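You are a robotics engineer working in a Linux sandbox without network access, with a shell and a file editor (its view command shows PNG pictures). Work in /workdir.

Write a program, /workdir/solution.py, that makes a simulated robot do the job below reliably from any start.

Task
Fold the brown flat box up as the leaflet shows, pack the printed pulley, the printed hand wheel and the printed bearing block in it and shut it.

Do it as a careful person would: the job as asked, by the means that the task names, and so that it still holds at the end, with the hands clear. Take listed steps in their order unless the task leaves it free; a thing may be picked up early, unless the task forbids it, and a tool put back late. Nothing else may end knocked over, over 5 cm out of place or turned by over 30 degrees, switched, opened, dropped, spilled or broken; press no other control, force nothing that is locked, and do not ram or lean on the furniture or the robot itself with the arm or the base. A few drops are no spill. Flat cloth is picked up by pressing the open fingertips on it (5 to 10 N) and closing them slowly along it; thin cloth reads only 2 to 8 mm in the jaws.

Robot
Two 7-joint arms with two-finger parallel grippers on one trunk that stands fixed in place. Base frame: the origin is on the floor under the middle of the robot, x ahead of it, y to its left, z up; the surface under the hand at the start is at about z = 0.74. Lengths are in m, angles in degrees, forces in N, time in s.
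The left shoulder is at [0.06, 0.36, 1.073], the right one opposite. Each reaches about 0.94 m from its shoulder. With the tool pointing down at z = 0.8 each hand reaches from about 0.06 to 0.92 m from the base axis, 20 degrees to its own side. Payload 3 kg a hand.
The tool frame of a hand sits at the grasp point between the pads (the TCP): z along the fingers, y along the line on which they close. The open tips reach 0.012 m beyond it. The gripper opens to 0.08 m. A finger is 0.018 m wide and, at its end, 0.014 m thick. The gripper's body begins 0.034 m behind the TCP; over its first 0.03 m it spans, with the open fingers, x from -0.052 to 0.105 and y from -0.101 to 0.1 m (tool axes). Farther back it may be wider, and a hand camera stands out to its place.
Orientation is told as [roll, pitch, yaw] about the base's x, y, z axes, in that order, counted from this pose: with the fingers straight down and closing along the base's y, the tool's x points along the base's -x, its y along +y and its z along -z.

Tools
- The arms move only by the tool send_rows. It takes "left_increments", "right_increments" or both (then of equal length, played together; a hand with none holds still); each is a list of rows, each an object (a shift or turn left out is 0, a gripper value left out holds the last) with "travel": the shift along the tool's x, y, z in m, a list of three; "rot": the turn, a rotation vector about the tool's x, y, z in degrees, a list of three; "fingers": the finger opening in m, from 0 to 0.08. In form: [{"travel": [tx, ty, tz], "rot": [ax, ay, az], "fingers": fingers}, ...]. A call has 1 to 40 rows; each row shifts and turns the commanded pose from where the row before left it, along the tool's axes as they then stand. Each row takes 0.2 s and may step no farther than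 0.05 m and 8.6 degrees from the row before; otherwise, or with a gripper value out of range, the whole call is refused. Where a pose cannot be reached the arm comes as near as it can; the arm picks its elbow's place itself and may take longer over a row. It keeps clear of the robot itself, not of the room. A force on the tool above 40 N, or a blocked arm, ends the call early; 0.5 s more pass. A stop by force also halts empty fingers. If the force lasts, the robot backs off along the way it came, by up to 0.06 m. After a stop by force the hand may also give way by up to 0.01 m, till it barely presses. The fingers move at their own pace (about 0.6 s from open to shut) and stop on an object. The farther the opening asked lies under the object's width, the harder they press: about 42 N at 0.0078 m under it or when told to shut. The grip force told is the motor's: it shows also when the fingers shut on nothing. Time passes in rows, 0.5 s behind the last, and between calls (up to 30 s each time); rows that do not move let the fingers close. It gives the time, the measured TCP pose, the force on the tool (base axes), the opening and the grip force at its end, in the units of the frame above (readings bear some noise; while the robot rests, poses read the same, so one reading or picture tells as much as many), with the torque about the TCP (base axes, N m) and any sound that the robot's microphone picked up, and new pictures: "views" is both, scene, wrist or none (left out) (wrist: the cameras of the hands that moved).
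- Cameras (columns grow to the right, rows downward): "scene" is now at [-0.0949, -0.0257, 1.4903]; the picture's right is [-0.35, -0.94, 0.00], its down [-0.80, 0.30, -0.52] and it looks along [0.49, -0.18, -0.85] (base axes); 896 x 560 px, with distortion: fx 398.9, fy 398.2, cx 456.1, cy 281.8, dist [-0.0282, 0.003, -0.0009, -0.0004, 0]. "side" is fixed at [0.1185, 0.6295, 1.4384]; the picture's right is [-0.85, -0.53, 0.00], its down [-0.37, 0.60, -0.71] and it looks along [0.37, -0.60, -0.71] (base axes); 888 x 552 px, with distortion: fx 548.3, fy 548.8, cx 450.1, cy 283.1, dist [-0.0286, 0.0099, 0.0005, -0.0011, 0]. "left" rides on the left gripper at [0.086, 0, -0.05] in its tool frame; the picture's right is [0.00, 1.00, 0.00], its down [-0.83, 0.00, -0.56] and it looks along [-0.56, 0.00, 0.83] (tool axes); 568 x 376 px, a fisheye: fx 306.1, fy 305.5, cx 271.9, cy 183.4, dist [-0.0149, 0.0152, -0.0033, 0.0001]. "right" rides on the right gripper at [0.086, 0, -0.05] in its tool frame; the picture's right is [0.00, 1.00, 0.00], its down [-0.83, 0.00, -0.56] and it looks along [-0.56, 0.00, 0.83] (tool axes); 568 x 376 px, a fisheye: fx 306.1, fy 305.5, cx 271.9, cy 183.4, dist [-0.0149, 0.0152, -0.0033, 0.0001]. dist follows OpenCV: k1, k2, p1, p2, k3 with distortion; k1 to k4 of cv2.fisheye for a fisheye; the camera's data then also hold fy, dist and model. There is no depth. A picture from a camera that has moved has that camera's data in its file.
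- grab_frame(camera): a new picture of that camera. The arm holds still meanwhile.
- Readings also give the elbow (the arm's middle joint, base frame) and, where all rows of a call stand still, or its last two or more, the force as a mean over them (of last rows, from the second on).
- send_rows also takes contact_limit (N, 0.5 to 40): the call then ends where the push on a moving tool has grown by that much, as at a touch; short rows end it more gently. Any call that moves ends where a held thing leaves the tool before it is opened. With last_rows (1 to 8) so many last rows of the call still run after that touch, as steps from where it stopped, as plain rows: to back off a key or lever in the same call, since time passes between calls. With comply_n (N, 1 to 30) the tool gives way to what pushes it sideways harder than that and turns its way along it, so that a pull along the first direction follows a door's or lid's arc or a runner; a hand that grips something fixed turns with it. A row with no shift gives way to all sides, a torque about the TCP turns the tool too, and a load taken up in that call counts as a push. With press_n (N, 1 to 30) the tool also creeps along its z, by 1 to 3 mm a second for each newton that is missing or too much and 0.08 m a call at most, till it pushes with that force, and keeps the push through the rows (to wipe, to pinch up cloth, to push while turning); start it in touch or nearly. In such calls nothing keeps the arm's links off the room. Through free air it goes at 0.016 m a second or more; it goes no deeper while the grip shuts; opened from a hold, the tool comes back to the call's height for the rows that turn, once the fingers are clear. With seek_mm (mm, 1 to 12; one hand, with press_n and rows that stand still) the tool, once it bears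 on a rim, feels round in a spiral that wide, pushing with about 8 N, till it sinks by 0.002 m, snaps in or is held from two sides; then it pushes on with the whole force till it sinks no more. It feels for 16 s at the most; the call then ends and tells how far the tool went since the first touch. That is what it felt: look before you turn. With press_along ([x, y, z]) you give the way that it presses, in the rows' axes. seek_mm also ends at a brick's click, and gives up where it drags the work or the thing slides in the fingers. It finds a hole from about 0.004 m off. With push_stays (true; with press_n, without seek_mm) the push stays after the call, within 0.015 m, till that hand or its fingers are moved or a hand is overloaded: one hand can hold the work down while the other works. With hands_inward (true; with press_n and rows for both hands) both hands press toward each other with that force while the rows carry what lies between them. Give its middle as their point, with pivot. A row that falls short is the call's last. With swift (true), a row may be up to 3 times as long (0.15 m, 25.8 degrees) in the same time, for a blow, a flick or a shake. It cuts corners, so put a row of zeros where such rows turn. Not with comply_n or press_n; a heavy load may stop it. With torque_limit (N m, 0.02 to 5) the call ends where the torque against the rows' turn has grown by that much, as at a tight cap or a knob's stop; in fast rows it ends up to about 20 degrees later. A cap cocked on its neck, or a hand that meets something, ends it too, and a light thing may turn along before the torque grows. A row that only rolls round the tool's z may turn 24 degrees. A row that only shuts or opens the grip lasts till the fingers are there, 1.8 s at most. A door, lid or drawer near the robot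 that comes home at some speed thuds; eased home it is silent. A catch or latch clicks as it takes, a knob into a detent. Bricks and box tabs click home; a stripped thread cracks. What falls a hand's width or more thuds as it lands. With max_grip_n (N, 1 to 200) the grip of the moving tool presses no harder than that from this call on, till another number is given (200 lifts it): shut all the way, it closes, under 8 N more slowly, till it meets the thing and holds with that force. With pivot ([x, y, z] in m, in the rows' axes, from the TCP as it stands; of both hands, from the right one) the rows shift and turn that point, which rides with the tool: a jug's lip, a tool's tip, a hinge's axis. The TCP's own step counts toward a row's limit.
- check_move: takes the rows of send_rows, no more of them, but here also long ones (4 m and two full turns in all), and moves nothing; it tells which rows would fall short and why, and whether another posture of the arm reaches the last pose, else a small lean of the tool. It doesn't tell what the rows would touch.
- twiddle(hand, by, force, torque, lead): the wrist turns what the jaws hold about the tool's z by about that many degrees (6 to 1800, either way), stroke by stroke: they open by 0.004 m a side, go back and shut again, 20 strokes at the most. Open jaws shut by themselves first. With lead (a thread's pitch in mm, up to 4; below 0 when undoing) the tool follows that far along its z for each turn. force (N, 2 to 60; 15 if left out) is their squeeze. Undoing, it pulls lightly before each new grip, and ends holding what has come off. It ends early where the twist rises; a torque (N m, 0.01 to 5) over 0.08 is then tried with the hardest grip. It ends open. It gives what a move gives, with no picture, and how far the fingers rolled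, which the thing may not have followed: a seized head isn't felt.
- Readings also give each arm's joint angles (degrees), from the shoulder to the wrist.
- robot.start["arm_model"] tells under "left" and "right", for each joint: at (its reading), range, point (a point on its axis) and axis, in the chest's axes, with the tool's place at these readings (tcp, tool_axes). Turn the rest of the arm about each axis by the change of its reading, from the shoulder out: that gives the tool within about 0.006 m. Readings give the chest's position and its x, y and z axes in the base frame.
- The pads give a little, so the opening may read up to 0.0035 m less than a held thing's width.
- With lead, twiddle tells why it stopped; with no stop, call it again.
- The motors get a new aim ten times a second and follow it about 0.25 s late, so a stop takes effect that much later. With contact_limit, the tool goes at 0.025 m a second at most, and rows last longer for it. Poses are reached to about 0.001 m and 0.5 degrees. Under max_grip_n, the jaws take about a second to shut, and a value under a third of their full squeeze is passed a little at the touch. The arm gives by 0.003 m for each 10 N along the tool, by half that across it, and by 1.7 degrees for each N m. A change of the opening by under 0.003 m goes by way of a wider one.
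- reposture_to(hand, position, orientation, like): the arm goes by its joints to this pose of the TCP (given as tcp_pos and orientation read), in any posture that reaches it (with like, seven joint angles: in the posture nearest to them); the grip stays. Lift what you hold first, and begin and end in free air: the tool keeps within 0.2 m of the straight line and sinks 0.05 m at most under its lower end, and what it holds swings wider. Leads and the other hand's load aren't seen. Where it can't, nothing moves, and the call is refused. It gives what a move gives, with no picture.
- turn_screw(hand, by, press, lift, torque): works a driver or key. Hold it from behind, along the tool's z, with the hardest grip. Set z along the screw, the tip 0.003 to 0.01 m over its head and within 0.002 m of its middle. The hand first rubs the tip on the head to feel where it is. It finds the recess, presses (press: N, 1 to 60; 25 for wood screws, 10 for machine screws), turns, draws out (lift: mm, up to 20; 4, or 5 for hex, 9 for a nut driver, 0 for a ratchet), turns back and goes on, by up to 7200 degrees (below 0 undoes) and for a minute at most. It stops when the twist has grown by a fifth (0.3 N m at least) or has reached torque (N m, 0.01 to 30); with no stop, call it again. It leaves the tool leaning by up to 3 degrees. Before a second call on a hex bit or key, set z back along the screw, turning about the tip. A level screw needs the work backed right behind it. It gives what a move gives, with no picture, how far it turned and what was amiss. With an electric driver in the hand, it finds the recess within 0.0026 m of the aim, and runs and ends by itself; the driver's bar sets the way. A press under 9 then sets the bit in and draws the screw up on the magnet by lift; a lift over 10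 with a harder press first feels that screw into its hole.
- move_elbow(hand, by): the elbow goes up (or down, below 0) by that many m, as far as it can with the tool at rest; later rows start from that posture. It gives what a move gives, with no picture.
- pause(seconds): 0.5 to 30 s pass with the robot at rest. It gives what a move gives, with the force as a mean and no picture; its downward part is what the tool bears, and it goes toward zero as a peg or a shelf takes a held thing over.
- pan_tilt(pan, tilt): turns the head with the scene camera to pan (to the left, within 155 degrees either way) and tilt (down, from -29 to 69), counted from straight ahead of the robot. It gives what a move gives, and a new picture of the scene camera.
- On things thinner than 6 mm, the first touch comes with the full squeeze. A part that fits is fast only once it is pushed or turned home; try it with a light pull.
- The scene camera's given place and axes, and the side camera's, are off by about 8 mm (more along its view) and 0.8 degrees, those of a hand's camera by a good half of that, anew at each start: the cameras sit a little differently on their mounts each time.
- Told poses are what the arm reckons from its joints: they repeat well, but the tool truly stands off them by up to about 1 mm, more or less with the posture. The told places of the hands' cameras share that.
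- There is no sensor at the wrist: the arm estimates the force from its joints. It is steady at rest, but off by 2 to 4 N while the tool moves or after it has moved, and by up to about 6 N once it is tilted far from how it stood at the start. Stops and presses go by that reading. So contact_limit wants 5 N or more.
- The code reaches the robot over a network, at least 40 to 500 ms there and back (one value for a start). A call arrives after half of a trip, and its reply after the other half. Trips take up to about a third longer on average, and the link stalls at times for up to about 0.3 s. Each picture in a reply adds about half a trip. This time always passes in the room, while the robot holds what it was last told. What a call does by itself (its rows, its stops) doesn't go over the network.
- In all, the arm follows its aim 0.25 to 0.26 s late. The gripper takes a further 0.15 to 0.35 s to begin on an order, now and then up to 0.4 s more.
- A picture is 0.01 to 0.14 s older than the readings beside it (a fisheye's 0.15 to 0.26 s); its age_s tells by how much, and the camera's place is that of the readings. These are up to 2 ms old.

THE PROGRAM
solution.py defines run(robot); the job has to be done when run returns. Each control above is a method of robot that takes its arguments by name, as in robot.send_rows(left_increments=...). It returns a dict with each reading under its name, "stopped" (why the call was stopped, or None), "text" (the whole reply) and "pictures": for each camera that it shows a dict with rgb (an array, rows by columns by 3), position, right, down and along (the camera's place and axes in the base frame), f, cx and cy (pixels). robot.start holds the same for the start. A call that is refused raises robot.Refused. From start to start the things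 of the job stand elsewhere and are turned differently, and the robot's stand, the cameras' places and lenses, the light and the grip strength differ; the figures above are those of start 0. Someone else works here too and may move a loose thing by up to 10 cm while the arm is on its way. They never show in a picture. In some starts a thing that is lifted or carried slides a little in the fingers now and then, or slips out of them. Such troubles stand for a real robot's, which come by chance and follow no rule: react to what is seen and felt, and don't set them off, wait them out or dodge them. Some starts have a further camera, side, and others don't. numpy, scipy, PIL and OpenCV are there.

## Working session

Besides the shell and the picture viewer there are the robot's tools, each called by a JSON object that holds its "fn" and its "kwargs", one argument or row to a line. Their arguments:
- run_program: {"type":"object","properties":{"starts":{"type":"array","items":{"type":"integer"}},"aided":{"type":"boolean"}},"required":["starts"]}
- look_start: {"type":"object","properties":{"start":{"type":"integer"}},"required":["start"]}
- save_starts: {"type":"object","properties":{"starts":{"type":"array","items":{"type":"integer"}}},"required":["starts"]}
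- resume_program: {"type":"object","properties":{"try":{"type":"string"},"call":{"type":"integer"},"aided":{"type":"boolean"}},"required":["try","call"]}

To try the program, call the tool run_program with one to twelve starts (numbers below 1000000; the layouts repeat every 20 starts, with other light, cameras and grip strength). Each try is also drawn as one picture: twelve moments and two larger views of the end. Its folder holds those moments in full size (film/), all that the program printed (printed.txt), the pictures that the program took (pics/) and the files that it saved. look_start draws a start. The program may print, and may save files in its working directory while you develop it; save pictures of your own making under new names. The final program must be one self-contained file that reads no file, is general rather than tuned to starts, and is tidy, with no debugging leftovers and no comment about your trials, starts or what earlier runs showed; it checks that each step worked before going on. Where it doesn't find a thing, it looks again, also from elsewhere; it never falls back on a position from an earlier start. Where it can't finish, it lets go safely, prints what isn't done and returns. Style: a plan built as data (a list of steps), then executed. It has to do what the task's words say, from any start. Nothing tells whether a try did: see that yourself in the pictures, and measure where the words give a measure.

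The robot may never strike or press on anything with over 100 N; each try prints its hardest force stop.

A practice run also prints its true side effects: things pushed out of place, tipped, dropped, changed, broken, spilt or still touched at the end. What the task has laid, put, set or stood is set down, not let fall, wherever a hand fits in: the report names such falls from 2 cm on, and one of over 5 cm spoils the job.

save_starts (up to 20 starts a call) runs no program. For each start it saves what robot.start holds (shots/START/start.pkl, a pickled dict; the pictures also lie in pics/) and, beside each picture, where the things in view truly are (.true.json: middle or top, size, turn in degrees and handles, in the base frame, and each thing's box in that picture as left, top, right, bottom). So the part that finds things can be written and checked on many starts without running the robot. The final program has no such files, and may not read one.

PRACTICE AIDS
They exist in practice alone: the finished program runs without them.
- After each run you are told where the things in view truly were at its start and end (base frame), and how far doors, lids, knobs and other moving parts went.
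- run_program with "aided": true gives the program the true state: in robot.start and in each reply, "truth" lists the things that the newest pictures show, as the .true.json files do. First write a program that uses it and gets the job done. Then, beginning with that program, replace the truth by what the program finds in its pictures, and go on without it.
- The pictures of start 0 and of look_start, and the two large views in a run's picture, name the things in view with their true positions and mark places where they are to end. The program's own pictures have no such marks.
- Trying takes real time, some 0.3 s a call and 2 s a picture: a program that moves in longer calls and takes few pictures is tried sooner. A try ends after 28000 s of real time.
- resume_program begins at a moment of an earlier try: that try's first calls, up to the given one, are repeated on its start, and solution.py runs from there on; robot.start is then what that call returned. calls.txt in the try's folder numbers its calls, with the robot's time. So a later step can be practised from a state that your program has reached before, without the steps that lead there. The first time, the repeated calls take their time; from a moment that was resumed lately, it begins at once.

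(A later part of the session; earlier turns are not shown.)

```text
truly, at the end (base frame, m): brown flat box middle [0.487, -0.189, 0.741], turned -6.0 degrees; printed pulley middle [0.42, -0.241, 0.753], turned -164.0 degrees; brown flat box inside top [0.487, -0.187, 0.743], turned -6.0 degrees; printed hand wheel middle [0.534, -0.252, 0.753], turned -18.0 degrees; printed bearing block middle [0.477, -0.253, 0.753], turned -6.0 degrees; brown flat box lid flap middle [0.491, -0.152, 0.951], turned to 46.4 degrees (shut 90.0, open 0.0); brown flat box wall top middle [0.477, -0.277, 0.793], turned to 89.3 degrees (shut 90.0, open 0.0); brown flat box right lid wing middle [0.576, -0.129, 0.859], turned to 91.8 degrees (shut 90.0, open 0.0); brown flat box right front ear middle [0.534, -0.283, 0.767], turned to 89.6 degrees (shut 90.0, open 0.0); brown flat box front wall middle [0.477, -0.28, 0.767], turned to 89.4 degrees (shut 90.0, open 0.0); brown flat box inner wall middle [0.478, -0.273, 0.767], turned to 89.9 degrees (shut 90.0, open 0.0); brown flat box lid middle [0.497, -0.101, 0.863], turned to 57.6 degrees (shut 90.0, open 0.0); brown flat box right side middle [0.573, -0.199, 0.767], turned to 89.2 degrees (shut 90.0, open 0.0); brown flat box left front ear middle [0.42, -0.27, 0.767], turned to 89.6 degrees (shut 90.0, open 0.0); brown flat box left lid wing middle [0.414, -0.111, 0.859], turned to 92.0 degrees (shut 90.0, open 0.0); brown flat box right back ear middle [0.555, -0.107, 0.767], turned to 88.1 degrees (shut 90.0, open 0.0)
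truly, parts that move: brown flat box back wall turns from 90 (shut) to 0 (open) degrees: -0 at the start, -2.3 to 90.6 on the way, 54.4 at the end; brown flat box lid turns from 90 (shut) to 0 (open) degrees: 0 at the start, -1 to 91.6 on the way, 57.6 at the end; brown flat box left back ear turns from 90 (shut) to 0 (open) degrees: 0 at the start, -14.6 to 150.4 on the way, 88.2 at the end; brown flat box right back ear turns from 90 (shut) to 0 (open) degrees: 0 at the start, -12.3 to 150.2 on the way, 88.1 at the end; brown flat box left lid wing turns from 90 (shut) to 0 (open) degrees: 0 at the start, -0.5 to 155.8 on the way, 92 at the end; brown flat box inner wall turns from 90 (shut) to 0 (open) degrees: 0 at the start, -0.1 to 107 on the way, 89.9 at the end; brown flat box right lid wing turns from 90 (shut) to 0 (open) degrees: 0 at the start, 0 to 156.4 on the way, 91.8 at the end; brown flat box left side turns from 90 (shut) to 0 (open) degrees: 0 at the start, 0 to 141.6 on the way, 89.2 at the end
raise the back wall and shut the lid: the flap did not go in
raise the back wall and shut the lid: a move was cut short: stopped in row 4 (right hand): the force on the tool passed its limit at 52 N (the readings are from after the stop); the commanded pose is now the measured one
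raise the back wall and shut the lid: a move was cut short: stopped in row 6 (left hand): the force on the tool passed its limit at 46 N (the readings are from after the stop); the commanded pose is now the measured one
raise the back wall and shut the lid: a move was cut short: stopped in row 5 (left hand): the force on the tool passed its limit at 46 N (the readings are from after the stop); the commanded pose is now the measured one
raise the back wall and shut the lid: a move was cut short: stopped in row 5 (right hand): the force on the tool passed its limit at 40 N (the readings are from after the stop); the commanded pose is now the measured one
Not done: raise the back wall and shut the lid

start 94: the program ran to its end; ended at 1107 s after 522 calls; force stops 0; side effects: none; picture: runs/056_start94/film.png
truly, at the start (base frame, m): brown flat box middle [0.514, 0.09, 0.741], turned 19.0 degrees; printed pulley middle [0.399, -0.136, 0.75], turned 107.0 degrees; brown flat box inside top [0.514, 0.092, 0.743], turned 19.0 degrees; printed hand wheel middle [0.51, -0.175, 0.75], turned 3.0 degrees; printed bearing block middle [0.639, -0.158, 0.75], turned 139.0 degrees; brown flat box right back ear middle [0.582, 0.237, 0.741], turned to 0.0 degrees (shut 90.0, open 0.0); brown flat box right side middle [0.62, 0.127, 0.741], turned to 0.0 degrees (shut 90.0, open 0.0); brown flat box back wall middle [0.476, 0.201, 0.741], turned to -0.0 degrees (shut 90.0, open 0.0); cloth tray middle [0.55, -0.41, 0.76], turned -90.0 degrees; brown flat box right lid wing middle [0.535, 0.343, 0.741], turned to 0.0 degrees (shut 90.0, open 0.0); brown flat box lid middle [0.44, 0.307, 0.741], turned to 0.0 degrees (shut 90.0, open 0.0); brown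 flat box right front ear middle [0.658, 0.016, 0.741], turned to -0.0 degrees (shut 90.0, open 0.0); brown flat box left back ear middle [0.37, 0.164, 0.741], turned to 0.0 degrees (shut 90.0, open 0.0); brown flat box front wall middle [0.552, -0.021, 0.741], turned to -0.0 degrees (shut 90.0, open 0.0); brown flat box left side middle [0.408, 0.054, 0.741], turned to 0.0 degrees (shut 90.0, open 0.0); box leaflet middle [0.856, 0.057, 0.873], turned -88.0 degrees
truly, at the end (base frame, m): brown flat box middle [0.472, -0.073, 0.741], turned 0.0 degrees; printed pulley middle [0.431, -0.047, 0.753], turned 102.0 degrees; brown flat box inside top [0.472, -0.072, 0.743], turned 0.0 degrees; printed hand wheel middle [0.507, -0.047, 0.753], turned -3.0 degrees; printed bearing block middle [0.469, -0.104, 0.753], turned 180.0 degrees; brown flat box wall top middle [0.471, -0.162, 0.793], turned to 89.4 degrees (shut 90.0, open 0.0); brown flat box right front ear middle [0.528, -0.162, 0.767], turned to 89.6 degrees (shut 90.0, open 0.0); cloth tray middle [0.55, -0.41, 0.76], turned -90.0 degrees; brown flat box front wall middle [0.471, -0.165, 0.767], turned to 89.4 degrees (shut 90.0, open 0.0); brown flat box inner wall middle [0.471, -0.158, 0.767], turned to 89.8 degrees (shut 90.0, open 0.0); brown flat box lid flap middle [0.471, -0.154, 0.765], turned to 85.5 degrees (shut 90.0, open 0.0); brown flat box left front ear middle [0.414, -0.162, 0.767], turned to 89.6 degrees (shut 90.0, open 0.0); brown flat box right side middle [0.558, -0.074, 0.767], turned to 89.6 degrees (shut 90.0, open 0.0); brown flat box lid middle [0.472, -0.067, 0.789], turned to 94.3 degrees (shut 90.0, open 0.0); brown flat box right lid wing middle [0.553, -0.07, 0.769], turned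 to 92.6 degrees (shut 90.0, open 0.0); brown flat box left lid wing middle [0.391, -0.069, 0.769], turned to 93.5 degrees (shut 90.0, open 0.0)
truly, parts that move: brown flat box right back ear turns from 90 (shut) to 0 (open) degrees: 0 at the start, -6.2 to 150.8 on the way, 89.5 at the end; brown flat box right side turns from 90 (shut) to 0 (open) degrees: 0 at the start, 0 to 137.6 on the way, 89.6 at the end; brown flat box back wall turns from 90 (shut) to 0 (open) degrees: -0 at the start, -2.2 to 90.5 on the way, 87.8 at the end; brown flat box right lid wing turns from 90 (shut) to 0 (open) degrees: 0 at the start, 0 to 156.5 on the way, 92.6 at the end; brown flat box lid turns from 90 (shut) to 0 (open) degrees: 0 at the start, -0.9 to 94.3 on the way, 94.3 at the end; brown flat box right front ear turns from 90 (shut) to 0 (open) degrees: -0 at the start, -6.2 to 151.1 on the way, 89.6 at the end; brown flat box left back ear turns from 90 (shut) to 0 (open) degrees: 0 at the start, -13.6 to 149.5 on the way, 89.5 at the end; brown flat box front wall turns from 90 (shut) to 0 (open) degrees: -0 at the start, -0.9 to 90.6 on the way, 89.4 at the end
The box is folded, packed and shut.

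start 96: the program ran to its end; ended at 1368 s after 642 calls; force stops 10, the hardest at 54 N; side effects: none; picture: runs/056_start96/film.png
truly, at the start (base frame, m): brown flat box middle [0.441, 0.073, 0.741], turned -8.0 degrees; printed pulley middle [0.598, -0.199, 0.75], turned 79.0 degrees; brown flat box inside top [0.441, 0.075, 0.743], turned -8.0 degrees; printed hand wheel middle [0.49, -0.208, 0.75], turned 126.0 degrees; printed bearing block middle [0.356, -0.19, 0.75], turned 83.0 degrees; cloth tray middle [0.55, -0.46, 0.76], turned -90.0 degrees; brown flat box right back ear middle [0.569, 0.172, 0.741], turned to 0.0 degrees (shut 90.0, open 0.0); brown flat box right side middle [0.552, 0.056, 0.741], turned to 0.0 degrees (shut 90.0, open 0.0); brown flat box back wall middle [0.458, 0.189, 0.741], turned to -0.0 degrees (shut 90.0, open 0.0); brown flat box inner wall middle [0.415, -0.1, 0.741], turned to 0.0 degrees (shut 90.0, open 0.0); brown flat box right lid wing middle [0.576, 0.288, 0.741], turned to 0.0 degrees (shut 90.0, open 0.0); brown flat box wall top middle [0.42, -0.072, 0.741], turned to -0.0 degrees (shut 90.0, open 0.0); brown flat box lid middle [0.475, 0.3, 0.741], turned to 0.0 degrees (shut 90.0, open 0.0); brown flat box right front ear middle [0.535, -0.06, 0.741], turned to -0.0 degrees (shut 90.0, open 0.0); box leaflet middle [0.825, 0.062, 0.873], turned -99.0 degrees; brown flat box front wall middle [0.424, -0.043, 0.741], turned to -0.0 degrees (shut 90.0, open 0.0)
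truly, at the end (base frame, m): brown flat box middle [0.497, -0.229, 0.741], turned -8.0 degrees; printed pulley middle [0.428, -0.279, 0.753], turned 97.0 degrees; brown flat box inside top [0.497, -0.227, 0.743], turned -8.0 degrees; printed hand wheel middle [0.543, -0.293, 0.753], turned 95.0 degrees; printed bearing block middle [0.482, -0.291, 0.753], turned -8.0 degrees; brown flat box lid flap middle [0.506, -0.162, 0.967], turned to -23.2 degrees (shut 90.0, open 0.0); brown flat box right lid wing middle [0.588, -0.167, 0.861], turned to 90.9 degrees (shut 90.0, open 0.0); brown flat box wall top middle [0.485, -0.316, 0.793], turned to 90.2 degrees (shut 90.0, open 0.0); brown flat box lid middle [0.509, -0.136, 0.864], turned to 55.6 degrees (shut 90.0, open 0.0); brown flat box right front ear middle [0.542, -0.324, 0.767], turned to 89.6 degrees (shut 90.0, open 0.0); brown flat box inner wall middle [0.485, -0.313, 0.767], turned to 88.9 degrees (shut 90.0, open 0.0); brown flat box right side middle [0.583, -0.24, 0.767], turned to 89.3 degrees (shut 90.0, open 0.0); brown flat box front wall middle [0.485, -0.32, 0.767], turned to 89.4 degrees (shut 90.0, open 0.0); brown flat box left lid wing middle [0.425, -0.145, 0.861], turned to 89.2 degrees (shut 90.0, open 0.0); brown flat box left front ear middle [0.428, -0.308, 0.767], turned to 89.6 degrees (shut 90.0, open 0.0); brown flat box right back ear middle [0.567, -0.148, 0.767], turned to 87.8 degrees (shut 90.0, open 0.0)
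truly, parts that move: brown flat box right back ear turns from 90 (shut) to 0 (open) degrees: 0 at the start, -13.3 to 149.6 on the way, 87.8 at the end; brown flat box right side turns from 90 (shut) to 0 (open) degrees: 0 at the start, 0 to 141 on the way, 89.3 at the end; brown flat box back wall turns from 90 (shut) to 0 (open) degrees: -0 at the start, -2.6 to 90.7 on the way, 53.5 at the end; brown flat box inner wall turns from 90 (shut) to 0 (open) degrees: 0 at the start, -0.7 to 109.2 on the way, 88.9 at the end; brown flat box right lid wing turns from 90 (shut) to 0 (open) degrees: 0 at the start, 0 to 157.5 on the way, 90.9 at the end; brown flat box wall top turns from 90 (shut) to 0 (open) degrees: -0 at the start, -1 to 98.3 on the way, 90.2 at the end; brown flat box lid turns from 90 (shut) to 0 (open) degrees: 0 at the start, -0.7 to 91.5 on the way, 55.6 at the end; brown flat box right front ear turns from 90 (shut) to 0 (open) degrees: -0 at the start, -13.3 to 151.5 on the way, 89.6 at the end
raise the back wall and shut the lid: a move was cut short: stopped in row 5 (left hand): the force on the tool passed its limit at 42 N (the readings are from after the stop); the commanded pose is now the measured one
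raise the back wall and shut the lid: a move was cut short: stopped in row 3 (right hand): the force on the tool passed its limit at 54 N (the readings are from after the stop); the commanded pose is now the measured one
raise the back wall and shut the lid: a move was cut short: stopped in row 6 (left hand): the force on the tool passed its limit at 46 N (the readings are from after the stop); the commanded pose is now the measured one
raise the back wall and shut the lid: a move was cut short: stopped in row 6 (left hand): the force on the tool passed its limit at 44 N (the readings are from after the stop); the commanded pose is now the measured one
Not done: raise the back wall and shut the lid

start 99: the program ran to its end; ended at 1056 s after 526 calls; force stops 0; side effects: none; picture: runs/056_start99/film.png
truly, at the start (base frame, m): brown flat box middle [0.47, 0.148, 0.741], turned 5.0 degrees; printed pulley middle [0.408, -0.113, 0.75], turned 156.0 degrees; brown flat box inside top [0.47, 0.149, 0.743], turned 5.0 degrees; printed hand wheel middle [0.658, -0.159, 0.75], turned -15.0 degrees; printed bearing block middle [0.673, -0.05, 0.75], turned 145.0 degrees; brown flat box right side middle [0.582, 0.157, 0.741], turned to 0.0 degrees (shut 90.0, open 0.0); brown flat box back wall middle [0.461, 0.265, 0.741], turned to -0.0 degrees (shut 90.0, open 0.0); brown flat box right back ear middle [0.573, 0.273, 0.741], turned to 0.0 degrees (shut 90.0, open 0.0); brown flat box left side middle [0.358, 0.139, 0.741], turned to 0.0 degrees (shut 90.0, open 0.0); brown flat box front wall middle [0.479, 0.031, 0.741], turned to -0.0 degrees (shut 90.0, open 0.0); brown flat box left back ear middle [0.349, 0.255, 0.741], turned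 to 0.0 degrees (shut 90.0, open 0.0); brown flat box right front ear middle [0.591, 0.039, 0.741], turned to -0.0 degrees (shut 90.0, open 0.0); brown flat box wall top middle [0.482, 0.002, 0.741], turned to -0.0 degrees (shut 90.0, open 0.0); brown flat box left front ear middle [0.368, 0.022, 0.741], turned to -0.0 degrees (shut 90.0, open 0.0); brown flat box inner wall middle [0.484, -0.026, 0.741], turned to 0.0 degrees (shut 90.0, open 0.0); brown flat box lid middle [0.452, 0.376, 0.741], turned to 0.0 degrees (shut 90.0, open 0.0)
truly, at the end (base frame, m): brown flat box middle [0.469, -0.014, 0.741], turned 1.0 degrees; printed pulley middle [0.426, 0.012, 0.753], turned 154.0 degrees; brown flat box inside top [0.469, -0.012, 0.743], turned 1.0 degrees; printed hand wheel middle [0.506, 0.011, 0.753], turned -1.0 degrees; printed bearing block middle [0.467, -0.046, 0.753], turned 180.0 degrees; cloth tray middle [0.6, -0.36, 0.76], turned -90.0 degrees; brown flat box wall top middle [0.47, -0.102, 0.793], turned to 87.7 degrees (shut 90.0, open 0.0); brown flat box right front ear middle [0.528, -0.102, 0.767], turned to 89.6 degrees (shut 90.0, open 0.0); brown flat box front wall middle [0.47, -0.106, 0.767], turned to 89.4 degrees (shut 90.0, open 0.0); brown flat box inner wall middle [0.47, -0.099, 0.768], turned to 91.4 degrees (shut 90.0, open 0.0); brown flat box lid flap middle [0.47, -0.094, 0.765], turned to 85.8 degrees (shut 90.0, open 0.0); brown flat box left front ear middle [0.413, -0.103, 0.767], turned to 89.6 degrees (shut 90.0, open 0.0); box leaflet middle [0.799, 0.336, 0.873], turned -90.0 degrees; brown flat box right side middle [0.556, -0.013, 0.767], turned to 89.6 degrees (shut 90.0, open 0.0); brown flat box lid middle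 [0.469, -0.007, 0.789], turned to 94.1 degrees (shut 90.0, open 0.0); brown flat box right lid wing middle [0.55, -0.009, 0.769], turned to 92.9 degrees (shut 90.0, open 0.0)
truly, parts that move: brown flat box right side turns from 90 (shut) to 0 (open) degrees: 0 at the start, 0 to 143 on the way, 89.6 at the end; brown flat box back wall turns from 90 (shut) to 0 (open) degrees: -0 at the start, -2 to 90.5 on the way, 88.1 at the end; brown flat box right back ear turns from 90 (shut) to 0 (open) degrees: 0 at the start, -19 to 151.1 on the way, 90.1 at the end; brown flat box left side turns from 90 (shut) to 0 (open) degrees: 0 at the start, 0 to 141.1 on the way, 89.2 at the end; brown flat box front wall turns from 90 (shut) to 0 (open) degrees: -0 at the start, -0.7 to 91 on the way, 89.4 at the end; brown flat box left back ear turns from 90 (shut) to 0 (open) degrees: 0 at the start, -13.5 to 149.8 on the way, 90 at the end; brown flat box right front ear turns from 90 (shut) to 0 (open) degrees: -0 at the start, -19.1 to 150.9 on the way, 89.6 at the end; brown flat box wall top turns from 90 (shut) to 0 (open) degrees: -0 at the start, -1 to 98.3 on the way, 87.7 at the end
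The box is folded, packed and shut.

start 43: the program ran to its end; ended at 1007 s after 533 calls; force stops 0; side effects: none; picture: runs/056_start43/film.png
truly, at the start (base frame, m): brown flat box middle [0.401, 0.124, 0.741], turned 6.0 degrees; printed pulley middle [0.312, -0.058, 0.75], turned 125.0 degrees; brown flat box inside top [0.401, 0.126, 0.743], turned 6.0 degrees; printed hand wheel middle [0.354, -0.169, 0.75], turned -12.0 degrees; printed bearing block middle [0.579, -0.105, 0.75], turned -42.0 degrees; box leaflet middle [0.757, 0.165, 0.873], turned -93.0 degrees; brown flat box right back ear middle [0.501, 0.251, 0.741], turned to 0.0 degrees (shut 90.0, open 0.0); cloth tray middle [0.55, -0.36, 0.76], turned -90.0 degrees; brown flat box right side middle [0.513, 0.135, 0.741], turned to 0.0 degrees (shut 90.0, open 0.0); brown flat box right lid wing middle [0.48, 0.365, 0.741], turned to 0.0 degrees (shut 90.0, open 0.0); brown flat box right front ear middle [0.524, 0.018, 0.741], turned to -0.0 degrees (shut 90.0, open 0.0); brown flat box back wall middle [0.39, 0.241, 0.741], turned to -0.0 degrees (shut 90.0, open 0.0); brown flat box inner wall middle [0.418, -0.05, 0.741], turned to -0.0 degrees (shut 90.0, open 0.0); brown flat box lid middle [0.379, 0.352, 0.741], turned to 0.0 degrees (shut 90.0, open 0.0); brown flat box wall top middle [0.416, -0.022, 0.741], turned to -0.0 degrees (shut 90.0, open 0.0); brown flat box front wall middle [0.413, 0.007, 0.741], turned to -0.0 degrees (shut 90.0, open 0.0)
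truly, at the end (base frame, m): brown flat box middle [0.468, -0.014, 0.741], turned 0.0 degrees; printed pulley middle [0.427, 0.011, 0.753], turned 124.0 degrees; brown flat box inside top [0.468, -0.012, 0.743], turned 0.0 degrees; printed hand wheel middle [0.503, 0.012, 0.753], turned 32.0 degrees; printed bearing block middle [0.465, -0.045, 0.753], turned 0.0 degrees; cloth tray middle [0.55, -0.36, 0.76], turned -90.0 degrees; brown flat box wall top middle [0.468, -0.102, 0.793], turned to 88.2 degrees (shut 90.0, open 0.0); brown flat box right front ear middle [0.526, -0.102, 0.767], turned to 89.6 degrees (shut 90.0, open 0.0); brown flat box front wall middle [0.468, -0.105, 0.767], turned to 89.4 degrees (shut 90.0, open 0.0); brown flat box inner wall middle [0.468, -0.098, 0.768], turned to 91.0 degrees (shut 90.0, open 0.0); brown flat box lid flap middle [0.468, -0.094, 0.765], turned to 85.3 degrees (shut 90.0, open 0.0); brown flat box left front ear middle [0.411, -0.102, 0.767], turned to 89.6 degrees (shut 90.0, open 0.0); brown flat box right side middle [0.555, -0.013, 0.767], turned to 89.6 degrees (shut 90.0, open 0.0); brown flat box right lid wing middle [0.549, -0.009, 0.769], turned to 92.4 degrees (shut 90.0, open 0.0); brown flat box lid middle [0.468, -0.006, 0.789], turned to 94.5 degrees (shut 90.0, open 0.0); tray panel middle [0.705, -0.59, 0.765], turned -90.0 degrees
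truly, parts that move: brown flat box right back ear turns from 90 (shut) to 0 (open) degrees: 0 at the start, -13 to 151 on the way, 89.6 at the end; brown flat box right side turns from 90 (shut) to 0 (open) degrees: 0 at the start, -0.1 to 140.9 on the way, 89.6 at the end; brown flat box right lid wing turns from 90 (shut) to 0 (open) degrees: 0 at the start, 0 to 156.7 on the way, 92.4 at the end; brown flat box right front ear turns from 90 (shut) to 0 (open) degrees: -0 at the start, -13 to 150.4 on the way, 89.6 at the end; brown flat box back wall turns from 90 (shut) to 0 (open) degrees: -0 at the start, -1.5 to 90.5 on the way, 87.7 at the end; brown flat box inner wall turns from 90 (shut) to 0 (open) degrees: -0 at the start, -0.6 to 107.2 on the way, 91 at the end; brown flat box lid turns from 90 (shut) to 0 (open) degrees: 0 at the start, -0.9 to 94.5 on the way, 94.5 at the end; brown flat box wall top turns from 90 (shut) to 0 (open) degrees: -0 at the start, -0.9 to 98.2 on the way, 88.2 at the end
The box is folded, packed and shut.

start 47: the program ran to its end; ended at 977 s after 531 calls; force stops 0; side effects: none; picture: runs/056_start47/film.png
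truly, at the start (base frame, m): brown flat box middle [0.398, 0.258, 0.741], turned 2.0 degrees; printed pulley middle [0.32, -0.148, 0.75], turned 18.0 degrees; brown flat box inside top [0.398, 0.26, 0.743], turned 2.0 degrees; printed hand wheel middle [0.402, -0.069, 0.75], turned 58.0 degrees; printed bearing block middle [0.503, -0.024, 0.75], turned -43.0 degrees; box leaflet middle [0.705, 0.276, 0.873], turned -88.0 degrees; brown flat box right back ear middle [0.506, 0.378, 0.741], turned to 0.0 degrees (shut 90.0, open 0.0); brown flat box right side middle [0.51, 0.261, 0.741], turned to 0.0 degrees (shut 90.0, open 0.0); brown flat box back wall middle [0.394, 0.375, 0.741], turned to -0.0 degrees (shut 90.0, open 0.0); brown flat box right lid wing middle [0.493, 0.493, 0.741], turned to 0.0 degrees (shut 90.0, open 0.0); brown flat box inner wall middle [0.402, 0.084, 0.741], turned to 0.0 degrees (shut 90.0, open 0.0); brown flat box lid middle [0.391, 0.487, 0.741], turned to 0.0 degrees (shut 90.0, open 0.0); brown flat box right front ear middle [0.513, 0.144, 0.741], turned to -0.0 degrees (shut 90.0, open 0.0); brown flat box wall top middle [0.402, 0.112, 0.741], turned to -0.0 degrees (shut 90.0, open 0.0); brown flat box front wall middle [0.401, 0.141, 0.741], turned to -0.0 degrees (shut 90.0, open 0.0); brown flat box left back ear middle [0.282, 0.372, 0.741], turned to 0.0 degrees (shut 90.0, open 0.0)
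truly, at the end (base frame, m): brown flat box middle [0.457, -0.018, 0.741], turned 0.0 degrees; printed pulley middle [0.415, 0.008, 0.753], turned 16.0 degrees; brown flat box inside top [0.457, -0.016, 0.743], turned 0.0 degrees; printed hand wheel middle [0.495, 0.009, 0.753], turned 57.0 degrees; printed bearing block middle [0.455, -0.048, 0.753], turned 0.0 degrees; cloth tray middle [0.5, -0.36, 0.76], turned -90.0 degrees; brown flat box wall top middle [0.458, -0.106, 0.793], turned to 88.8 degrees (shut 90.0, open 0.0); brown flat box right front ear middle [0.515, -0.106, 0.767], turned to 89.6 degrees (shut 90.0, open 0.0); brown flat box front wall middle [0.458, -0.109, 0.767], turned to 89.4 degrees (shut 90.0, open 0.0); brown flat box inner wall middle [0.458, -0.102, 0.768], turned to 90.4 degrees (shut 90.0, open 0.0); brown flat box lid flap middle [0.458, -0.098, 0.765], turned to 85.8 degrees (shut 90.0, open 0.0); box leaflet middle [0.705, 0.276, 0.873], turned -88.0 degrees; brown flat box left front ear middle [0.4, -0.106, 0.767], turned to 89.6 degrees (shut 90.0, open 0.0); brown flat box right side middle [0.544, -0.017, 0.767], turned to 89.6 degrees (shut 90.0, open 0.0); brown flat box right lid wing middle [0.538, -0.013, 0.769], turned to 92.7 degrees (shut 90.0, open 0.0); brown flat box lid middle [0.457, -0.011, 0.789], turned to 94.0 degrees (shut 90.0, open 0.0)
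truly, parts that move: brown flat box right back ear turns from 90 (shut) to 0 (open) degrees: 0 at the start, -13.7 to 151.1 on the way, 89.7 at the end; brown flat box right side turns from 90 (shut) to 0 (open) degrees: 0 at the start, 0 to 141.2 on the way, 89.6 at the end; brown flat box back wall turns from 90 (shut) to 0 (open) degrees: -0 at the start, -1.7 to 90.5 on the way, 88.2 at the end; brown flat box right lid wing turns from 90 (shut) to 0 (open) degrees: 0 at the start, 0 to 157 on the way, 92.7 at the end; brown flat box inner wall turns from 90 (shut) to 0 (open) degrees: 0 at the start, -0.6 to 107 on the way, 90.4 at the end; brown flat box lid turns from 90 (shut) to 0 (open) degrees: 0 at the start, -0.8 to 94 on the way, 94 at the end; brown flat box right front ear turns from 90 (shut) to 0 (open) degrees: -0 at the start, -13.7 to 150.4 on the way, 89.6 at the end; brown flat box wall top turns from 90 (shut) to 0 (open) degrees: -0 at the start, -0.9 to 98.4 on the way, 88.8 at the end
The box is folded, packed and shut.

start 48: the program ran to its end; ended at 1144 s after 548 calls; force stops 0; side effects: none; picture: runs/056_start48/film.png
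truly, at the start (base frame, m): brown flat box middle [0.474, 0.153, 0.741], turned -4.0 degrees; printed pulley middle [0.322, -0.022, 0.75], turned -141.0 degrees; brown flat box inside top [0.474, 0.155, 0.743], turned -4.0 degrees; printed hand wheel middle [0.454, -0.104, 0.75], turned 96.0 degrees; printed bearing block middle [0.615, -0.074, 0.75], turned -101.0 degrees; brown flat box back wall middle [0.482, 0.27, 0.741], turned to -0.0 degrees (shut 90.0, open 0.0); brown flat box left back ear middle [0.37, 0.277, 0.741], turned to 0.0 degrees (shut 90.0, open 0.0); brown flat box left side middle [0.362, 0.161, 0.741], turned to 0.0 degrees (shut 90.0, open 0.0); cloth tray middle [0.55, -0.36, 0.76], turned -90.0 degrees; brown flat box right back ear middle [0.594, 0.262, 0.741], turned to 0.0 degrees (shut 90.0, open 0.0); brown flat box right side middle [0.586, 0.146, 0.741], turned to 0.0 degrees (shut 90.0, open 0.0); brown flat box lid middle [0.489, 0.382, 0.741], turned to 0.0 degrees (shut 90.0, open 0.0); brown flat box front wall middle [0.467, 0.036, 0.741], turned to -0.0 degrees (shut 90.0, open 0.0); brown flat box left lid wing middle [0.388, 0.392, 0.741], turned to 0.0 degrees (shut 90.0, open 0.0); box leaflet middle [0.744, 0.329, 0.873], turned -91.0 degrees; brown flat box right lid wing middle [0.591, 0.379, 0.741], turned to 0.0 degrees (shut 90.0, open 0.0)
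truly, at the end (base frame, m): brown flat box middle [0.47, -0.015, 0.741], turned 0.0 degrees; printed pulley middle [0.427, 0.007, 0.753], turned -148.0 degrees; brown flat box inside top [0.47, -0.014, 0.743], turned 0.0 degrees; printed hand wheel middle [0.505, 0.009, 0.753], turned 88.0 degrees; printed bearing block middle [0.463, -0.047, 0.753], turned 179.0 degrees; cloth tray middle [0.55, -0.36, 0.76], turned -90.0 degrees; brown flat box wall top middle [0.47, -0.104, 0.793], turned to 88.8 degrees (shut 90.0, open 0.0); brown flat box right front ear middle [0.528, -0.104, 0.767], turned to 89.6 degrees (shut 90.0, open 0.0); brown flat box front wall middle [0.47, -0.107, 0.767], turned to 89.4 degrees (shut 90.0, open 0.0); box leaflet middle [0.744, 0.329, 0.873], turned -91.0 degrees; brown flat box inner wall middle [0.47, -0.1, 0.768], turned to 90.4 degrees (shut 90.0, open 0.0); brown flat box lid flap middle [0.47, -0.096, 0.766], turned to 87.4 degrees (shut 90.0, open 0.0); brown flat box left front ear middle [0.413, -0.104, 0.767], turned to 89.6 degrees (shut 90.0, open 0.0); brown flat box right side middle [0.557, -0.015, 0.767], turned to 89.5 degrees (shut 90.0, open 0.0); brown flat box right lid wing middle [0.551, -0.013, 0.77], turned to 92.8 degrees (shut 90.0, open 0.0); brown flat box lid middle [0.47, -0.01, 0.79], turned to 92.7 degrees (shut 90.0, open 0.0)
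truly, parts that move: brown flat box back wall turns from 90 (shut) to 0 (open) degrees: -0 at the start, -2.7 to 90.5 on the way, 89.3 at the end; brown flat box left back ear turns from 90 (shut) to 0 (open) degrees: 0 at the start, -7.7 to 149.6 on the way, 89.6 at the end; brown flat box left side turns from 90 (shut) to 0 (open) degrees: 0 at the start, 0 to 138.3 on the way, 89.1 at the end; brown flat box right back ear turns from 90 (shut) to 0 (open) degrees: 0 at the start, -14.8 to 150.5 on the way, 89.6 at the end; brown flat box right side turns from 90 (shut) to 0 (open) degrees: 0 at the start, 0 to 141.7 on the way, 89.5 at the end; brown flat box lid turns from 90 (shut) to 0 (open) degrees: 0 at the start, -1.2 to 92.7 on the way, 92.7 at the end; brown flat box front wall turns from 90 (shut) to 0 (open) degrees: -0 at the start, -0 to 90.6 on the way, 89.4 at the end; brown flat box left lid wing turns from 90 (shut) to 0 (open) degrees: 0 at the start, 0 to 155.8 on the way, 92.3 at the end
The box is folded, packed and shut.

start 75: the program ran to its end; ended at 1067 s after 525 calls; force stops 1, the hardest at 40 N; side effects: none; picture: runs/056_start75/film.png
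truly, at the start (base frame, m): brown flat box middle [0.527, 0.221, 0.741], turned 29.0 degrees; printed pulley middle [0.451, -0.059, 0.75], turned 36.0 degrees; brown flat box inside top [0.526, 0.222, 0.743], turned 29.0 degrees; printed hand wheel middle [0.526, -0.152, 0.75], turned 12.0 degrees; printed bearing block middle [0.608, -0.09, 0.75], turned -23.0 degrees; brown flat box back wall middle [0.471, 0.323, 0.741], turned to -0.0 degrees (shut 90.0, open 0.0); brown flat box right back ear middle [0.569, 0.377, 0.741], turned to 0.0 degrees (shut 90.0, open 0.0); brown flat box right side middle [0.626, 0.275, 0.741], turned to -0.0 degrees (shut 90.0, open 0.0); brown flat box left back ear middle [0.373, 0.269, 0.741], turned to 0.0 degrees (shut 90.0, open 0.0); brown flat box left side middle [0.429, 0.167, 0.741], turned to 0.0 degrees (shut 90.0, open 0.0); brown flat box lid middle [0.417, 0.422, 0.741], turned to -0.0 degrees (shut 90.0, open 0.0); brown flat box front wall middle [0.584, 0.118, 0.741], turned to -0.0 degrees (shut 90.0, open 0.0); brown flat box right lid wing middle [0.504, 0.474, 0.741], turned to 0.0 degrees (shut 90.0, open 0.0); brown flat box right front ear middle [0.682, 0.172, 0.741], turned to -0.0 degrees (shut 90.0, open 0.0); brown flat box wall top middle [0.598, 0.093, 0.741], turned to -0.0 degrees (shut 90.0, open 0.0); brown flat box left lid wing middle [0.326, 0.375, 0.741], turned to 0.0 degrees (shut 90.0, open 0.0)
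truly, at the end (base frame, m): brown flat box middle [0.47, -0.011, 0.741], turned 0.0 degrees; printed pulley middle [0.428, 0.013, 0.753], turned 29.0 degrees; brown flat box inside top [0.47, -0.01, 0.743], turned 0.0 degrees; printed hand wheel middle [0.51, 0.012, 0.753], turned 4.0 degrees; printed bearing block middle [0.467, -0.044, 0.753], turned 0.0 degrees; cloth tray middle [0.65, -0.36, 0.76], turned -90.0 degrees; brown flat box wall top middle [0.471, -0.1, 0.793], turned to 86.9 degrees (shut 90.0, open 0.0); brown flat box right front ear middle [0.528, -0.099, 0.767], turned to 89.6 degrees (shut 90.0, open 0.0); brown flat box front wall middle [0.471, -0.103, 0.767], turned to 89.4 degrees (shut 90.0, open 0.0); brown flat box inner wall middle [0.471, -0.096, 0.768], turned to 92.3 degrees (shut 90.0, open 0.0); brown flat box lid flap middle [0.471, -0.092, 0.766], turned to 86.0 degrees (shut 90.0, open 0.0); brown flat box left front ear middle [0.413, -0.1, 0.767], turned to 89.6 degrees (shut 90.0, open 0.0); brown flat box right side middle [0.557, -0.011, 0.767], turned to 89.6 degrees (shut 90.0, open 0.0); brown flat box right lid wing middle [0.551, -0.007, 0.77], turned to 92.2 degrees (shut 90.0, open 0.0); brown flat box lid middle [0.47, -0.005, 0.79], turned to 93.8 degrees (shut 90.0, open 0.0); brown flat box left lid wing middle [0.389, -0.008, 0.77], turned to 91.8 degrees (shut 90.0, open 0.0)
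truly, parts that move: brown flat box back wall turns from 90 (shut) to 0 (open) degrees: -0 at the start, -1.5 to 90.5 on the way, 88 at the end; brown flat box right back ear turns from 90 (shut) to 0 (open) degrees: 0 at the start, -10.9 to 150.5 on the way, 90.1 at the end; brown flat box right side turns from 90 (shut) to 0 (open) degrees: -0 at the start, -0 to 139.9 on the way, 89.6 at the end; brown flat box left back ear turns from 90 (shut) to 0 (open) degrees: 0 at the start, -12.9 to 150.8 on the way, 89.5 at the end; brown flat box left side turns from 90 (shut) to 0 (open) degrees: 0 at the start, 0 to 140.8 on the way, 89.6 at the end; brown flat box lid turns from 90 (shut) to 0 (open) degrees: -0 at the start, -0.8 to 93.8 on the way, 93.8 at the end; brown flat box front wall turns from 90 (shut) to 0 (open) degrees: -0 at the start, -0.1 to 90.8 on the way, 89.4 at the end; brown flat box right lid wing turns from 90 (shut) to 0 (open) degrees: 0 at the start, 0 to 156.3 on the way, 92.2 at the end
The box is folded, packed and shut.

start 78: the program ran to its end; ended at 932 s after 523 calls; force stops 0; side effects: none; picture: runs/056_start78/film.png
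truly, at the start (base frame, m): brown flat box middle [0.398, 0.236, 0.741], turned 6.0 degrees; printed pulley middle [0.562, -0.145, 0.75], turned -159.0 degrees; brown flat box inside top [0.398, 0.238, 0.743], turned 6.0 degrees; printed hand wheel middle [0.374, -0.085, 0.75], turned -14.0 degrees; printed bearing block middle [0.326, -0.18, 0.75], turned -1.0 degrees; brown flat box right back ear middle [0.497, 0.364, 0.741], turned to 0.0 degrees (shut 90.0, open 0.0); brown flat box right side middle [0.51, 0.248, 0.741], turned to 0.0 degrees (shut 90.0, open 0.0); brown flat box inner wall middle [0.417, 0.063, 0.741], turned to 0.0 degrees (shut 90.0, open 0.0); box leaflet middle [0.809, 0.218, 0.873], turned -91.0 degrees; cloth tray middle [0.55, -0.36, 0.76], turned -90.0 degrees; brown flat box back wall middle [0.386, 0.353, 0.741], turned to -0.0 degrees (shut 90.0, open 0.0); brown flat box wall top middle [0.414, 0.091, 0.741], turned to -0.0 degrees (shut 90.0, open 0.0); brown flat box right lid wing middle [0.475, 0.479, 0.741], turned to 0.0 degrees (shut 90.0, open 0.0); brown flat box right front ear middle [0.522, 0.132, 0.741], turned to -0.0 degrees (shut 90.0, open 0.0); brown flat box front wall middle [0.411, 0.12, 0.741], turned to -0.0 degrees (shut 90.0, open 0.0); brown flat box lid middle [0.374, 0.464, 0.741], turned to 0.0 degrees (shut 90.0, open 0.0)
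truly, at the end (base frame, m): brown flat box middle [0.469, -0.015, 0.741], turned 0.0 degrees; printed pulley middle [0.428, 0.012, 0.753], turned -164.0 degrees; brown flat box inside top [0.469, -0.014, 0.743], turned 0.0 degrees; printed hand wheel middle [0.509, 0.012, 0.753], turned -19.0 degrees; printed bearing block middle [0.468, -0.043, 0.753], turned 0.0 degrees; cloth tray middle [0.55, -0.36, 0.76], turned -90.0 degrees; brown flat box wall top middle [0.469, -0.104, 0.793], turned to 88.2 degrees (shut 90.0, open 0.0); brown flat box right front ear middle [0.527, -0.104, 0.767], turned to 89.6 degrees (shut 90.0, open 0.0); brown flat box front wall middle [0.469, -0.107, 0.767], turned to 89.4 degrees (shut 90.0, open 0.0); brown flat box inner wall middle [0.469, -0.1, 0.768], turned to 91.0 degrees (shut 90.0, open 0.0); brown flat box lid flap middle [0.469, -0.096, 0.765], turned to 85.6 degrees (shut 90.0, open 0.0); brown flat box left front ear middle [0.412, -0.104, 0.767], turned to 89.6 degrees (shut 90.0, open 0.0); brown flat box right side middle [0.556, -0.015, 0.767], turned to 89.6 degrees (shut 90.0, open 0.0); brown flat box right lid wing middle [0.55, -0.011, 0.769], turned to 92.8 degrees (shut 90.0, open 0.0); brown flat box lid middle [0.469, -0.008, 0.789], turned to 94.2 degrees (shut 90.0, open 0.0); brown flat box left lid wing middle [0.388, -0.011, 0.769], turned to 92.7 degrees (shut 90.0, open 0.0)
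truly, parts that move: brown flat box right back ear turns from 90 (shut) to 0 (open) degrees: 0 at the start, -6 to 152.1 on the way, 90 at the end; brown flat box right side turns from 90 (shut) to 0 (open) degrees: 0 at the start, 0 to 137.5 on the way, 89.6 at the end; brown flat box inner wall turns from 90 (shut) to 0 (open) degrees: 0 at the start, -0.7 to 109.1 on the way, 91 at the end; brown flat box back wall turns from 90 (shut) to 0 (open) degrees: -0 at the start, -1.4 to 90.5 on the way, 88 at the end; brown flat box wall top turns from 90 (shut) to 0 (open) degrees: -0 at the start, -1.1 to 98.4 on the way, 88.2 at the end; brown flat box right lid wing turns from 90 (shut) to 0 (open) degrees: 0 at the start, 0 to 157.2 on the way, 92.8 at the end; brown flat box right front ear turns from 90 (shut) to 0 (open) degrees: -0 at the start, -6.1 to 149.8 on the way, 89.6 at the end; brown flat box front wall turns from 90 (shut) to 0 (open) degrees: -0 at the start, -1.6 to 91.7 on the way, 89.4 at the end
The box is folded, packed and shut.

start 90: the program ran to its end; ended at 1077 s after 578 calls; force stops 0; side effects: none; picture: runs/056_start90/film.png
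truly, at the start (base frame, m): brown flat box middle [0.456, 0.218, 0.741], turned -20.0 degrees; printed pulley middle [0.368, -0.083, 0.75], turned 8.0 degrees; brown flat box inside top [0.457, 0.219, 0.743], turned -20.0 degrees; printed hand wheel middle [0.642, -0.064, 0.75], turned 177.0 degrees; printed bearing block middle [0.507, -0.045, 0.75], turned -58.0 degrees; brown flat box right side middle [0.562, 0.179, 0.741], turned to 0.0 degrees (shut 90.0, open 0.0); brown flat box right back ear middle [0.602, 0.288, 0.741], turned to 0.0 degrees (shut 90.0, open 0.0); brown flat box back wall middle [0.497, 0.328, 0.741], turned to -0.0 degrees (shut 90.0, open 0.0); cloth tray middle [0.55, -0.36, 0.76], turned -90.0 degrees; brown flat box right front ear middle [0.521, 0.069, 0.741], turned to -0.0 degrees (shut 90.0, open 0.0); brown flat box front wall middle [0.416, 0.108, 0.741], turned to -0.0 degrees (shut 90.0, open 0.0); brown flat box left side middle [0.351, 0.257, 0.741], turned to 0.0 degrees (shut 90.0, open 0.0); brown flat box right lid wing middle [0.633, 0.4, 0.741], turned to 0.0 degrees (shut 90.0, open 0.0); brown flat box left back ear middle [0.392, 0.366, 0.741], turned to 0.0 degrees (shut 90.0, open 0.0); brown flat box lid middle [0.536, 0.433, 0.741], turned to 0.0 degrees (shut 90.0, open 0.0); brown flat box wall top middle [0.406, 0.081, 0.741], turned to -0.0 degrees (shut 90.0, open 0.0)
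truly, at the end (base frame, m): brown flat box middle [0.471, -0.014, 0.741], turned -1.0 degrees; printed pulley middle [0.429, 0.012, 0.753], turned 8.0 degrees; brown flat box inside top [0.471, -0.012, 0.743], turned -1.0 degrees; printed hand wheel middle [0.51, 0.012, 0.753], turned 176.0 degrees; printed bearing block middle [0.467, -0.045, 0.753], turned -1.0 degrees; cloth tray middle [0.55, -0.36, 0.76], turned -90.0 degrees; brown flat box wall top middle [0.47, -0.103, 0.793], turned to 89.6 degrees (shut 90.0, open 0.0); brown flat box right front ear middle [0.528, -0.103, 0.767], turned to 89.6 degrees (shut 90.0, open 0.0); brown flat box front wall middle [0.47, -0.106, 0.767], turned to 89.4 degrees (shut 90.0, open 0.0); brown flat box inner wall middle [0.47, -0.099, 0.767], turned to 89.6 degrees (shut 90.0, open 0.0); brown flat box lid flap middle [0.47, -0.094, 0.765], turned to 85.3 degrees (shut 90.0, open 0.0); brown flat box left front ear middle [0.413, -0.102, 0.767], turned to 89.6 degrees (shut 90.0, open 0.0); brown flat box right side middle [0.558, -0.015, 0.767], turned to 89.6 degrees (shut 90.0, open 0.0); brown flat box right lid wing middle [0.552, -0.011, 0.769], turned to 92.3 degrees (shut 90.0, open 0.0); brown flat box lid middle [0.471, -0.007, 0.789], turned to 94.5 degrees (shut 90.0, open 0.0); brown flat box left side middle [0.385, -0.013, 0.767], turned to 89.9 degrees (shut 90.0, open 0.0)
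truly, parts that move: brown flat box right side turns from 90 (shut) to 0 (open) degrees: 0 at the start, 0 to 141.4 on the way, 89.6 at the end; brown flat box right back ear turns from 90 (shut) to 0 (open) degrees: 0 at the start, -14.2 to 150.8 on the way, 89.6 at the end; brown flat box back wall turns from 90 (shut) to 0 (open) degrees: -0 at the start, -2.3 to 90.5 on the way, 87.7 at the end; brown flat box right front ear turns from 90 (shut) to 0 (open) degrees: -0 at the start, -14.2 to 151.1 on the way, 89.6 at the end; brown flat box front wall turns from 90 (shut) to 0 (open) degrees: -0 at the start, -0.1 to 91 on the way, 89.4 at the end; brown flat box left side turns from 90 (shut) to 0 (open) degrees: 0 at the start, 0 to 138 on the way, 89.9 at the end; brown flat box right lid wing turns from 90 (shut) to 0 (open) degrees: 0 at the start, 0 to 156.7 on the way, 92.3 at the end; brown flat box left back ear turns from 90 (shut) to 0 (open) degrees: 0 at the start, -7.1 to 151 on the way, 89.5 at the end
The box is folded, packed and shut.
```

```bash
cd /workdir; cat dev/core.py; cat dev/plan.py
```

```text
"""Folds a flat mailer box up with two arms, packs three printed parts in it and shuts it."""
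import re
from collections import namedtuple

import cv2
import numpy as np
from scipy.spatial.transform import Rotation

HANDS = ('left', 'right')
TOOL_DOWN = np.diag([-1.0, 1.0, -1.0])
TIP_AHEAD = 0.012           # finger ends beyond the TCP
FINGER_Y = 0.0135           # pad to the outer face of a finger's end
FINGER_X = 0.009            # half a finger's width
TABLE_Z = 0.74
SHOULDER = {'left': np.array([0.06, 0.36]), 'right': np.array([0.06, -0.36])}


class Trouble(Exception):
    """A step did not come out as it should."""


def sind(a):
    return np.sin(np.radians(a))


def cosd(a):
    return np.cos(np.radians(a))


def turn2(a):
    return np.array([[cosd(a), -sind(a)], [sind(a), cosd(a)]])


def wrap(a):
    return (a + 180.0) % 360.0 - 180.0


# ---------------------------------------------------------------- poses
# A pose is [x, y, z, yaw, lean_x, lean_y, jaws]: the middle of the finger ends, the turn about the
# vertical, the way the wrist leans (degrees) and the opening.

def pose(x, y, z, yaw, lean=(0, 0), jaws=0.0):
    return np.array([x, y, z, yaw, lean[0], lean[1], jaws], float)


def axes_of(p):
    lean = Rotation.from_rotvec(np.radians([-p[5], p[4], 0.0]))
    return (lean * Rotation.from_euler('z', p[3], degrees=True)).as_matrix() @ TOOL_DOWN


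def corner_drop(p):
    """How far the lowest corner of the fingers lies under their middle."""
    R = axes_of(p)
    return FINGER_X * abs(R[2, 0]) + (FINGER_Y + p[6] / 2) * abs(R[2, 1])


def raised(p, dz):
    return p + np.array([0, 0, dz, 0, 0, 0, 0])


def changed(p, **parts):
    q = np.array(p, float)
    for name, value in parts.items():
        q[dict(x=0, y=1, z=2, yaw=3, lean=slice(4, 6), jaws=6)[name]] = value
    return q


class Frame:
    """A place and a turn on the table."""

    def __init__(self, x, y, yaw):
        self.xy, self.yaw = np.array([x, y], float), float(yaw)

    def point(self, xy):
        return self.xy + np.asarray(xy, float) @ turn2(self.yaw).T

    def local(self, xy):
        return (np.asarray(xy, float) - self.xy) @ turn2(self.yaw)

    def out(self, p):
        return np.r_[self.point(p[:2]), p[2] + TABLE_Z, p[3] + self.yaw, turn2(self.yaw) @ p[4:6], p[6]]

    def into(self, p):
        return np.r_[self.local(p[:2]), p[2] - TABLE_Z, p[3] - self.yaw, p[4:6] @ turn2(self.yaw), p[6]]


class Arms:
    """Moves both hands along lists of poses and keeps track of what they were told."""

    def __init__(self, robot):
        self.robot, self.last, self.clicks, self.undone = robot, robot.start, 0, {}
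        self.aim = {hand: pose(0, 0, 0, 0, jaws=self.last[hand + '_gripper_width']) for hand in HANDS}
        for hand in HANDS:
            self.aim[hand][3] = {'left': -75, 'right': 90}[hand]
            self.settle(hand)

    def take(self, reply):
        self.last = reply
        self.clicks += str(reply.get('heard')).count('click')

    def measured(self, hand):
        Q = Rotation.from_euler('xyz', self.last[hand + '_orientation'], degrees=True).as_matrix()
        up = Q[:, 2]
        slant = np.hypot(up[0], up[1])
        lean = up[:2] / max(slant, 1e-9) * np.degrees(np.arctan2(slant, up[2]))
        Z = Rotation.from_rotvec(np.radians([lean[1], -lean[0], 0.0])).as_matrix() @ Q
        yaw = self.aim[hand][3] + wrap(np.degrees(np.arctan2(Z[1, 0], Z[0, 0])) - self.aim[hand][3])
        return np.r_[np.array(self.last[hand + '_tcp_pos']) - TIP_AHEAD * up, yaw, lean, self.width(hand)]

    def width(self, hand):
        return self.last[hand + '_gripper_width']

    def force(self, hand):
        return np.array(self.last[hand + '_ft_force'])

    def give(self, hand, force):
        """How far the arm yields to a force on the tool."""
        radial = self.aim[hand][:2] - SHOULDER[hand]
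        radial /= np.linalg.norm(radial)
        along, up = force[:2] @ radial, force[2]
        return 1e-3 * np.r_[0.33 * force[:2] + radial * (0.13 * along + 0.17 * up), 0.39 * up + 0.17 * along]

    def settle(self, hand):
        """Takes the measured pose as the commanded one."""
        self.aim[hand] = changed(self.measured(hand), jaws=self.aim[hand][6])

    def rows(self, hand, goal, step, turn):
        """The rows that take a hand's aim to a pose."""
        now, count = self.aim[hand], 1
        while True:
            way = np.linspace(now, goal, count + 1)
            axes = [axes_of(p) for p in way]
            tcps = [p[:3] - TIP_AHEAD * R[:, 2] for p, R in zip(way, axes)]
            shifts = [R.T @ (b - a) for R, a, b in zip(axes, tcps, tcps[1:])]
            turns = [Rotation.from_matrix(A.T @ B).as_rotvec(degrees=True) for A, B in zip(axes, axes[1:])]
            over = max(np.linalg.norm(shifts, axis=1).max() / step, np.linalg.norm(turns, axis=1).max() / turn,
                       abs(goal[3] - now[3]) / count / turn)
            if over <= 1.001:
                break
            count = max(count + 1, int(count * over))
        self.aim[hand] = np.array(goal, float)
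        return [{'travel': shift.tolist(), 'rot': rot.tolist(), 'fingers': float(np.clip(goal[6], 0, 0.08))}
                for shift, rot in zip(shifts, turns)]

    def move(self, ways, step=0.04, turn=8.0, **options):
        """Plays {hand: [poses]}; tells why it stopped, or None. After a stop, `undone` holds what each hand had before it."""
        legs = {hand: [self.rows(hand, goal, step, turn) for goal in poses] for hand, poses in ways.items()}
        rows = {hand: sum(leg, []) for hand, leg in legs.items()}
        count = max(map(len, rows.values()))
        for first in range(0, count, 40):
            part = {hand + '_increments': (r + [{}] * (count - len(r)))[first:first + 40] for hand, r in rows.items()}
            self.take(self.robot.send_rows(**part, **options))
            stopped = self.last['stopped']
            if stopped:
                played = first + int((re.findall(r'row (\d+)', stopped) + [40])[0]) - 1
                self.undone = {hand: [self.aim[hand]] for hand in HANDS}
                for hand, leg in legs.items():
                    done = np.searchsorted(np.cumsum([len(r) for r in leg[:-1]]), played)
                    self.undone[hand] = list(ways[hand][done:])
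                for hand in ways if self.touched() else HANDS:
                    self.settle(hand)
                return stopped

    def touched(self):
        """Whether the last move ended at a touch that was asked for."""
        return 'as was asked' in (self.last['stopped'] or '')

    def reposture(self, hand, goal, like):
        """Goes to a pose by the joints, in the posture nearest to the given one."""
        R = axes_of(goal)
        angles = Rotation.from_matrix(R @ TOOL_DOWN).as_euler('xyz', degrees=True)
        self.last = self.robot.reposture_to(hand=hand, position=(goal[:3] - TIP_AHEAD * R[:, 2]).tolist(),
                                            orientation=angles.tolist(), like=list(like))
        self.aim[hand] = changed(goal, jaws=self.aim[hand][6])
        self.settle(hand)

    def joints(self, hand):
        return np.array(self.last[hand + '_joint angles'])

    def pause(self, seconds):
        self.take(self.robot.pause(seconds=seconds))


# ---------------------------------------------------------------- the plan

# A step's action and its check are each a method of the job, followed by its arguments.
Step = namedtuple('Step', 'name action check')
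PLAN = [
    Step('find the flat box', (Job.survey,), (Job.found,)),
    Step('fold the near side up', (Job.fold_side, 'near'), (Job.stands, 'near side', 86, 76)),
    Step('make room for the far side', (Job.slide, 'side'), (Job.in_place, 'side')),
    Step('fold the far side up', (Job.fold_side, 'far'), (Job.stands, 'far side', 86, 76)),
    Step('make room for the ears', (Job.slide, 'ears'), (Job.in_place, 'ears')),
    *[Step(f'fold the {where} {end} ear in', (Job.fold_ear, where, end), (Job.stands, f'{where} {end} ear', 88, 65))
      for end in ALONG for where in ACROSS],
    Step('raise the front wall', (Job.raise_front,), (Job.front_raised,)),
    Step('roll the front wall over and lock it', (Job.roll_front,), (Job.front_locked,)),
    *[Step(f'pack the {name}', (Job.pack, name), (Job.packed, name)) for name in PARTS],
    Step('make room for the wings', (Job.slide, 'wings'), (Job.in_place, 'wings')),
    Step('fold the far wing in', (Job.fold_far_wing,), (Job.stands, 'far wing', 92, 83)),
    Step('fold the near wing in', (Job.fold_near_wing,), (Job.stands, 'near wing', 92, 83)),
    Step('make room for the lid', (Job.slide, 'lid'), (Job.in_place, 'lid')),
    Step('fold the flap in', (Job.fold_flap,), (Job.stands, 'flap', 64, 52)),
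    Step('raise the back wall and shut the lid', (Job.shut,), (Job.is_shut,)),
]
ATTEMPTS = 5


def attempt(job, step, *tasks):
    """Runs tasks up to the first trouble, after which the hands let go; gives the last one's answer."""
    try:
        return [method(job, *arguments) for method, *arguments in tasks][-1]
    except (Trouble, job.robot.Refused) as trouble:
        print(f'{step.name}: {trouble}')
        job.let_go()


def run(robot):
    job = Job(robot)
    for number, step in enumerate(PLAN):
        for _ in range(ATTEMPTS):
            attempt(job, step, (Job.keep_in_place,), step.action)
            if attempt(job, step, step.check):
                break
        else:
            job.let_go()
            print('Not done:', '; '.join(left.name for left in PLAN[number:]))
            return
    print('The box is folded, packed and shut.')
```

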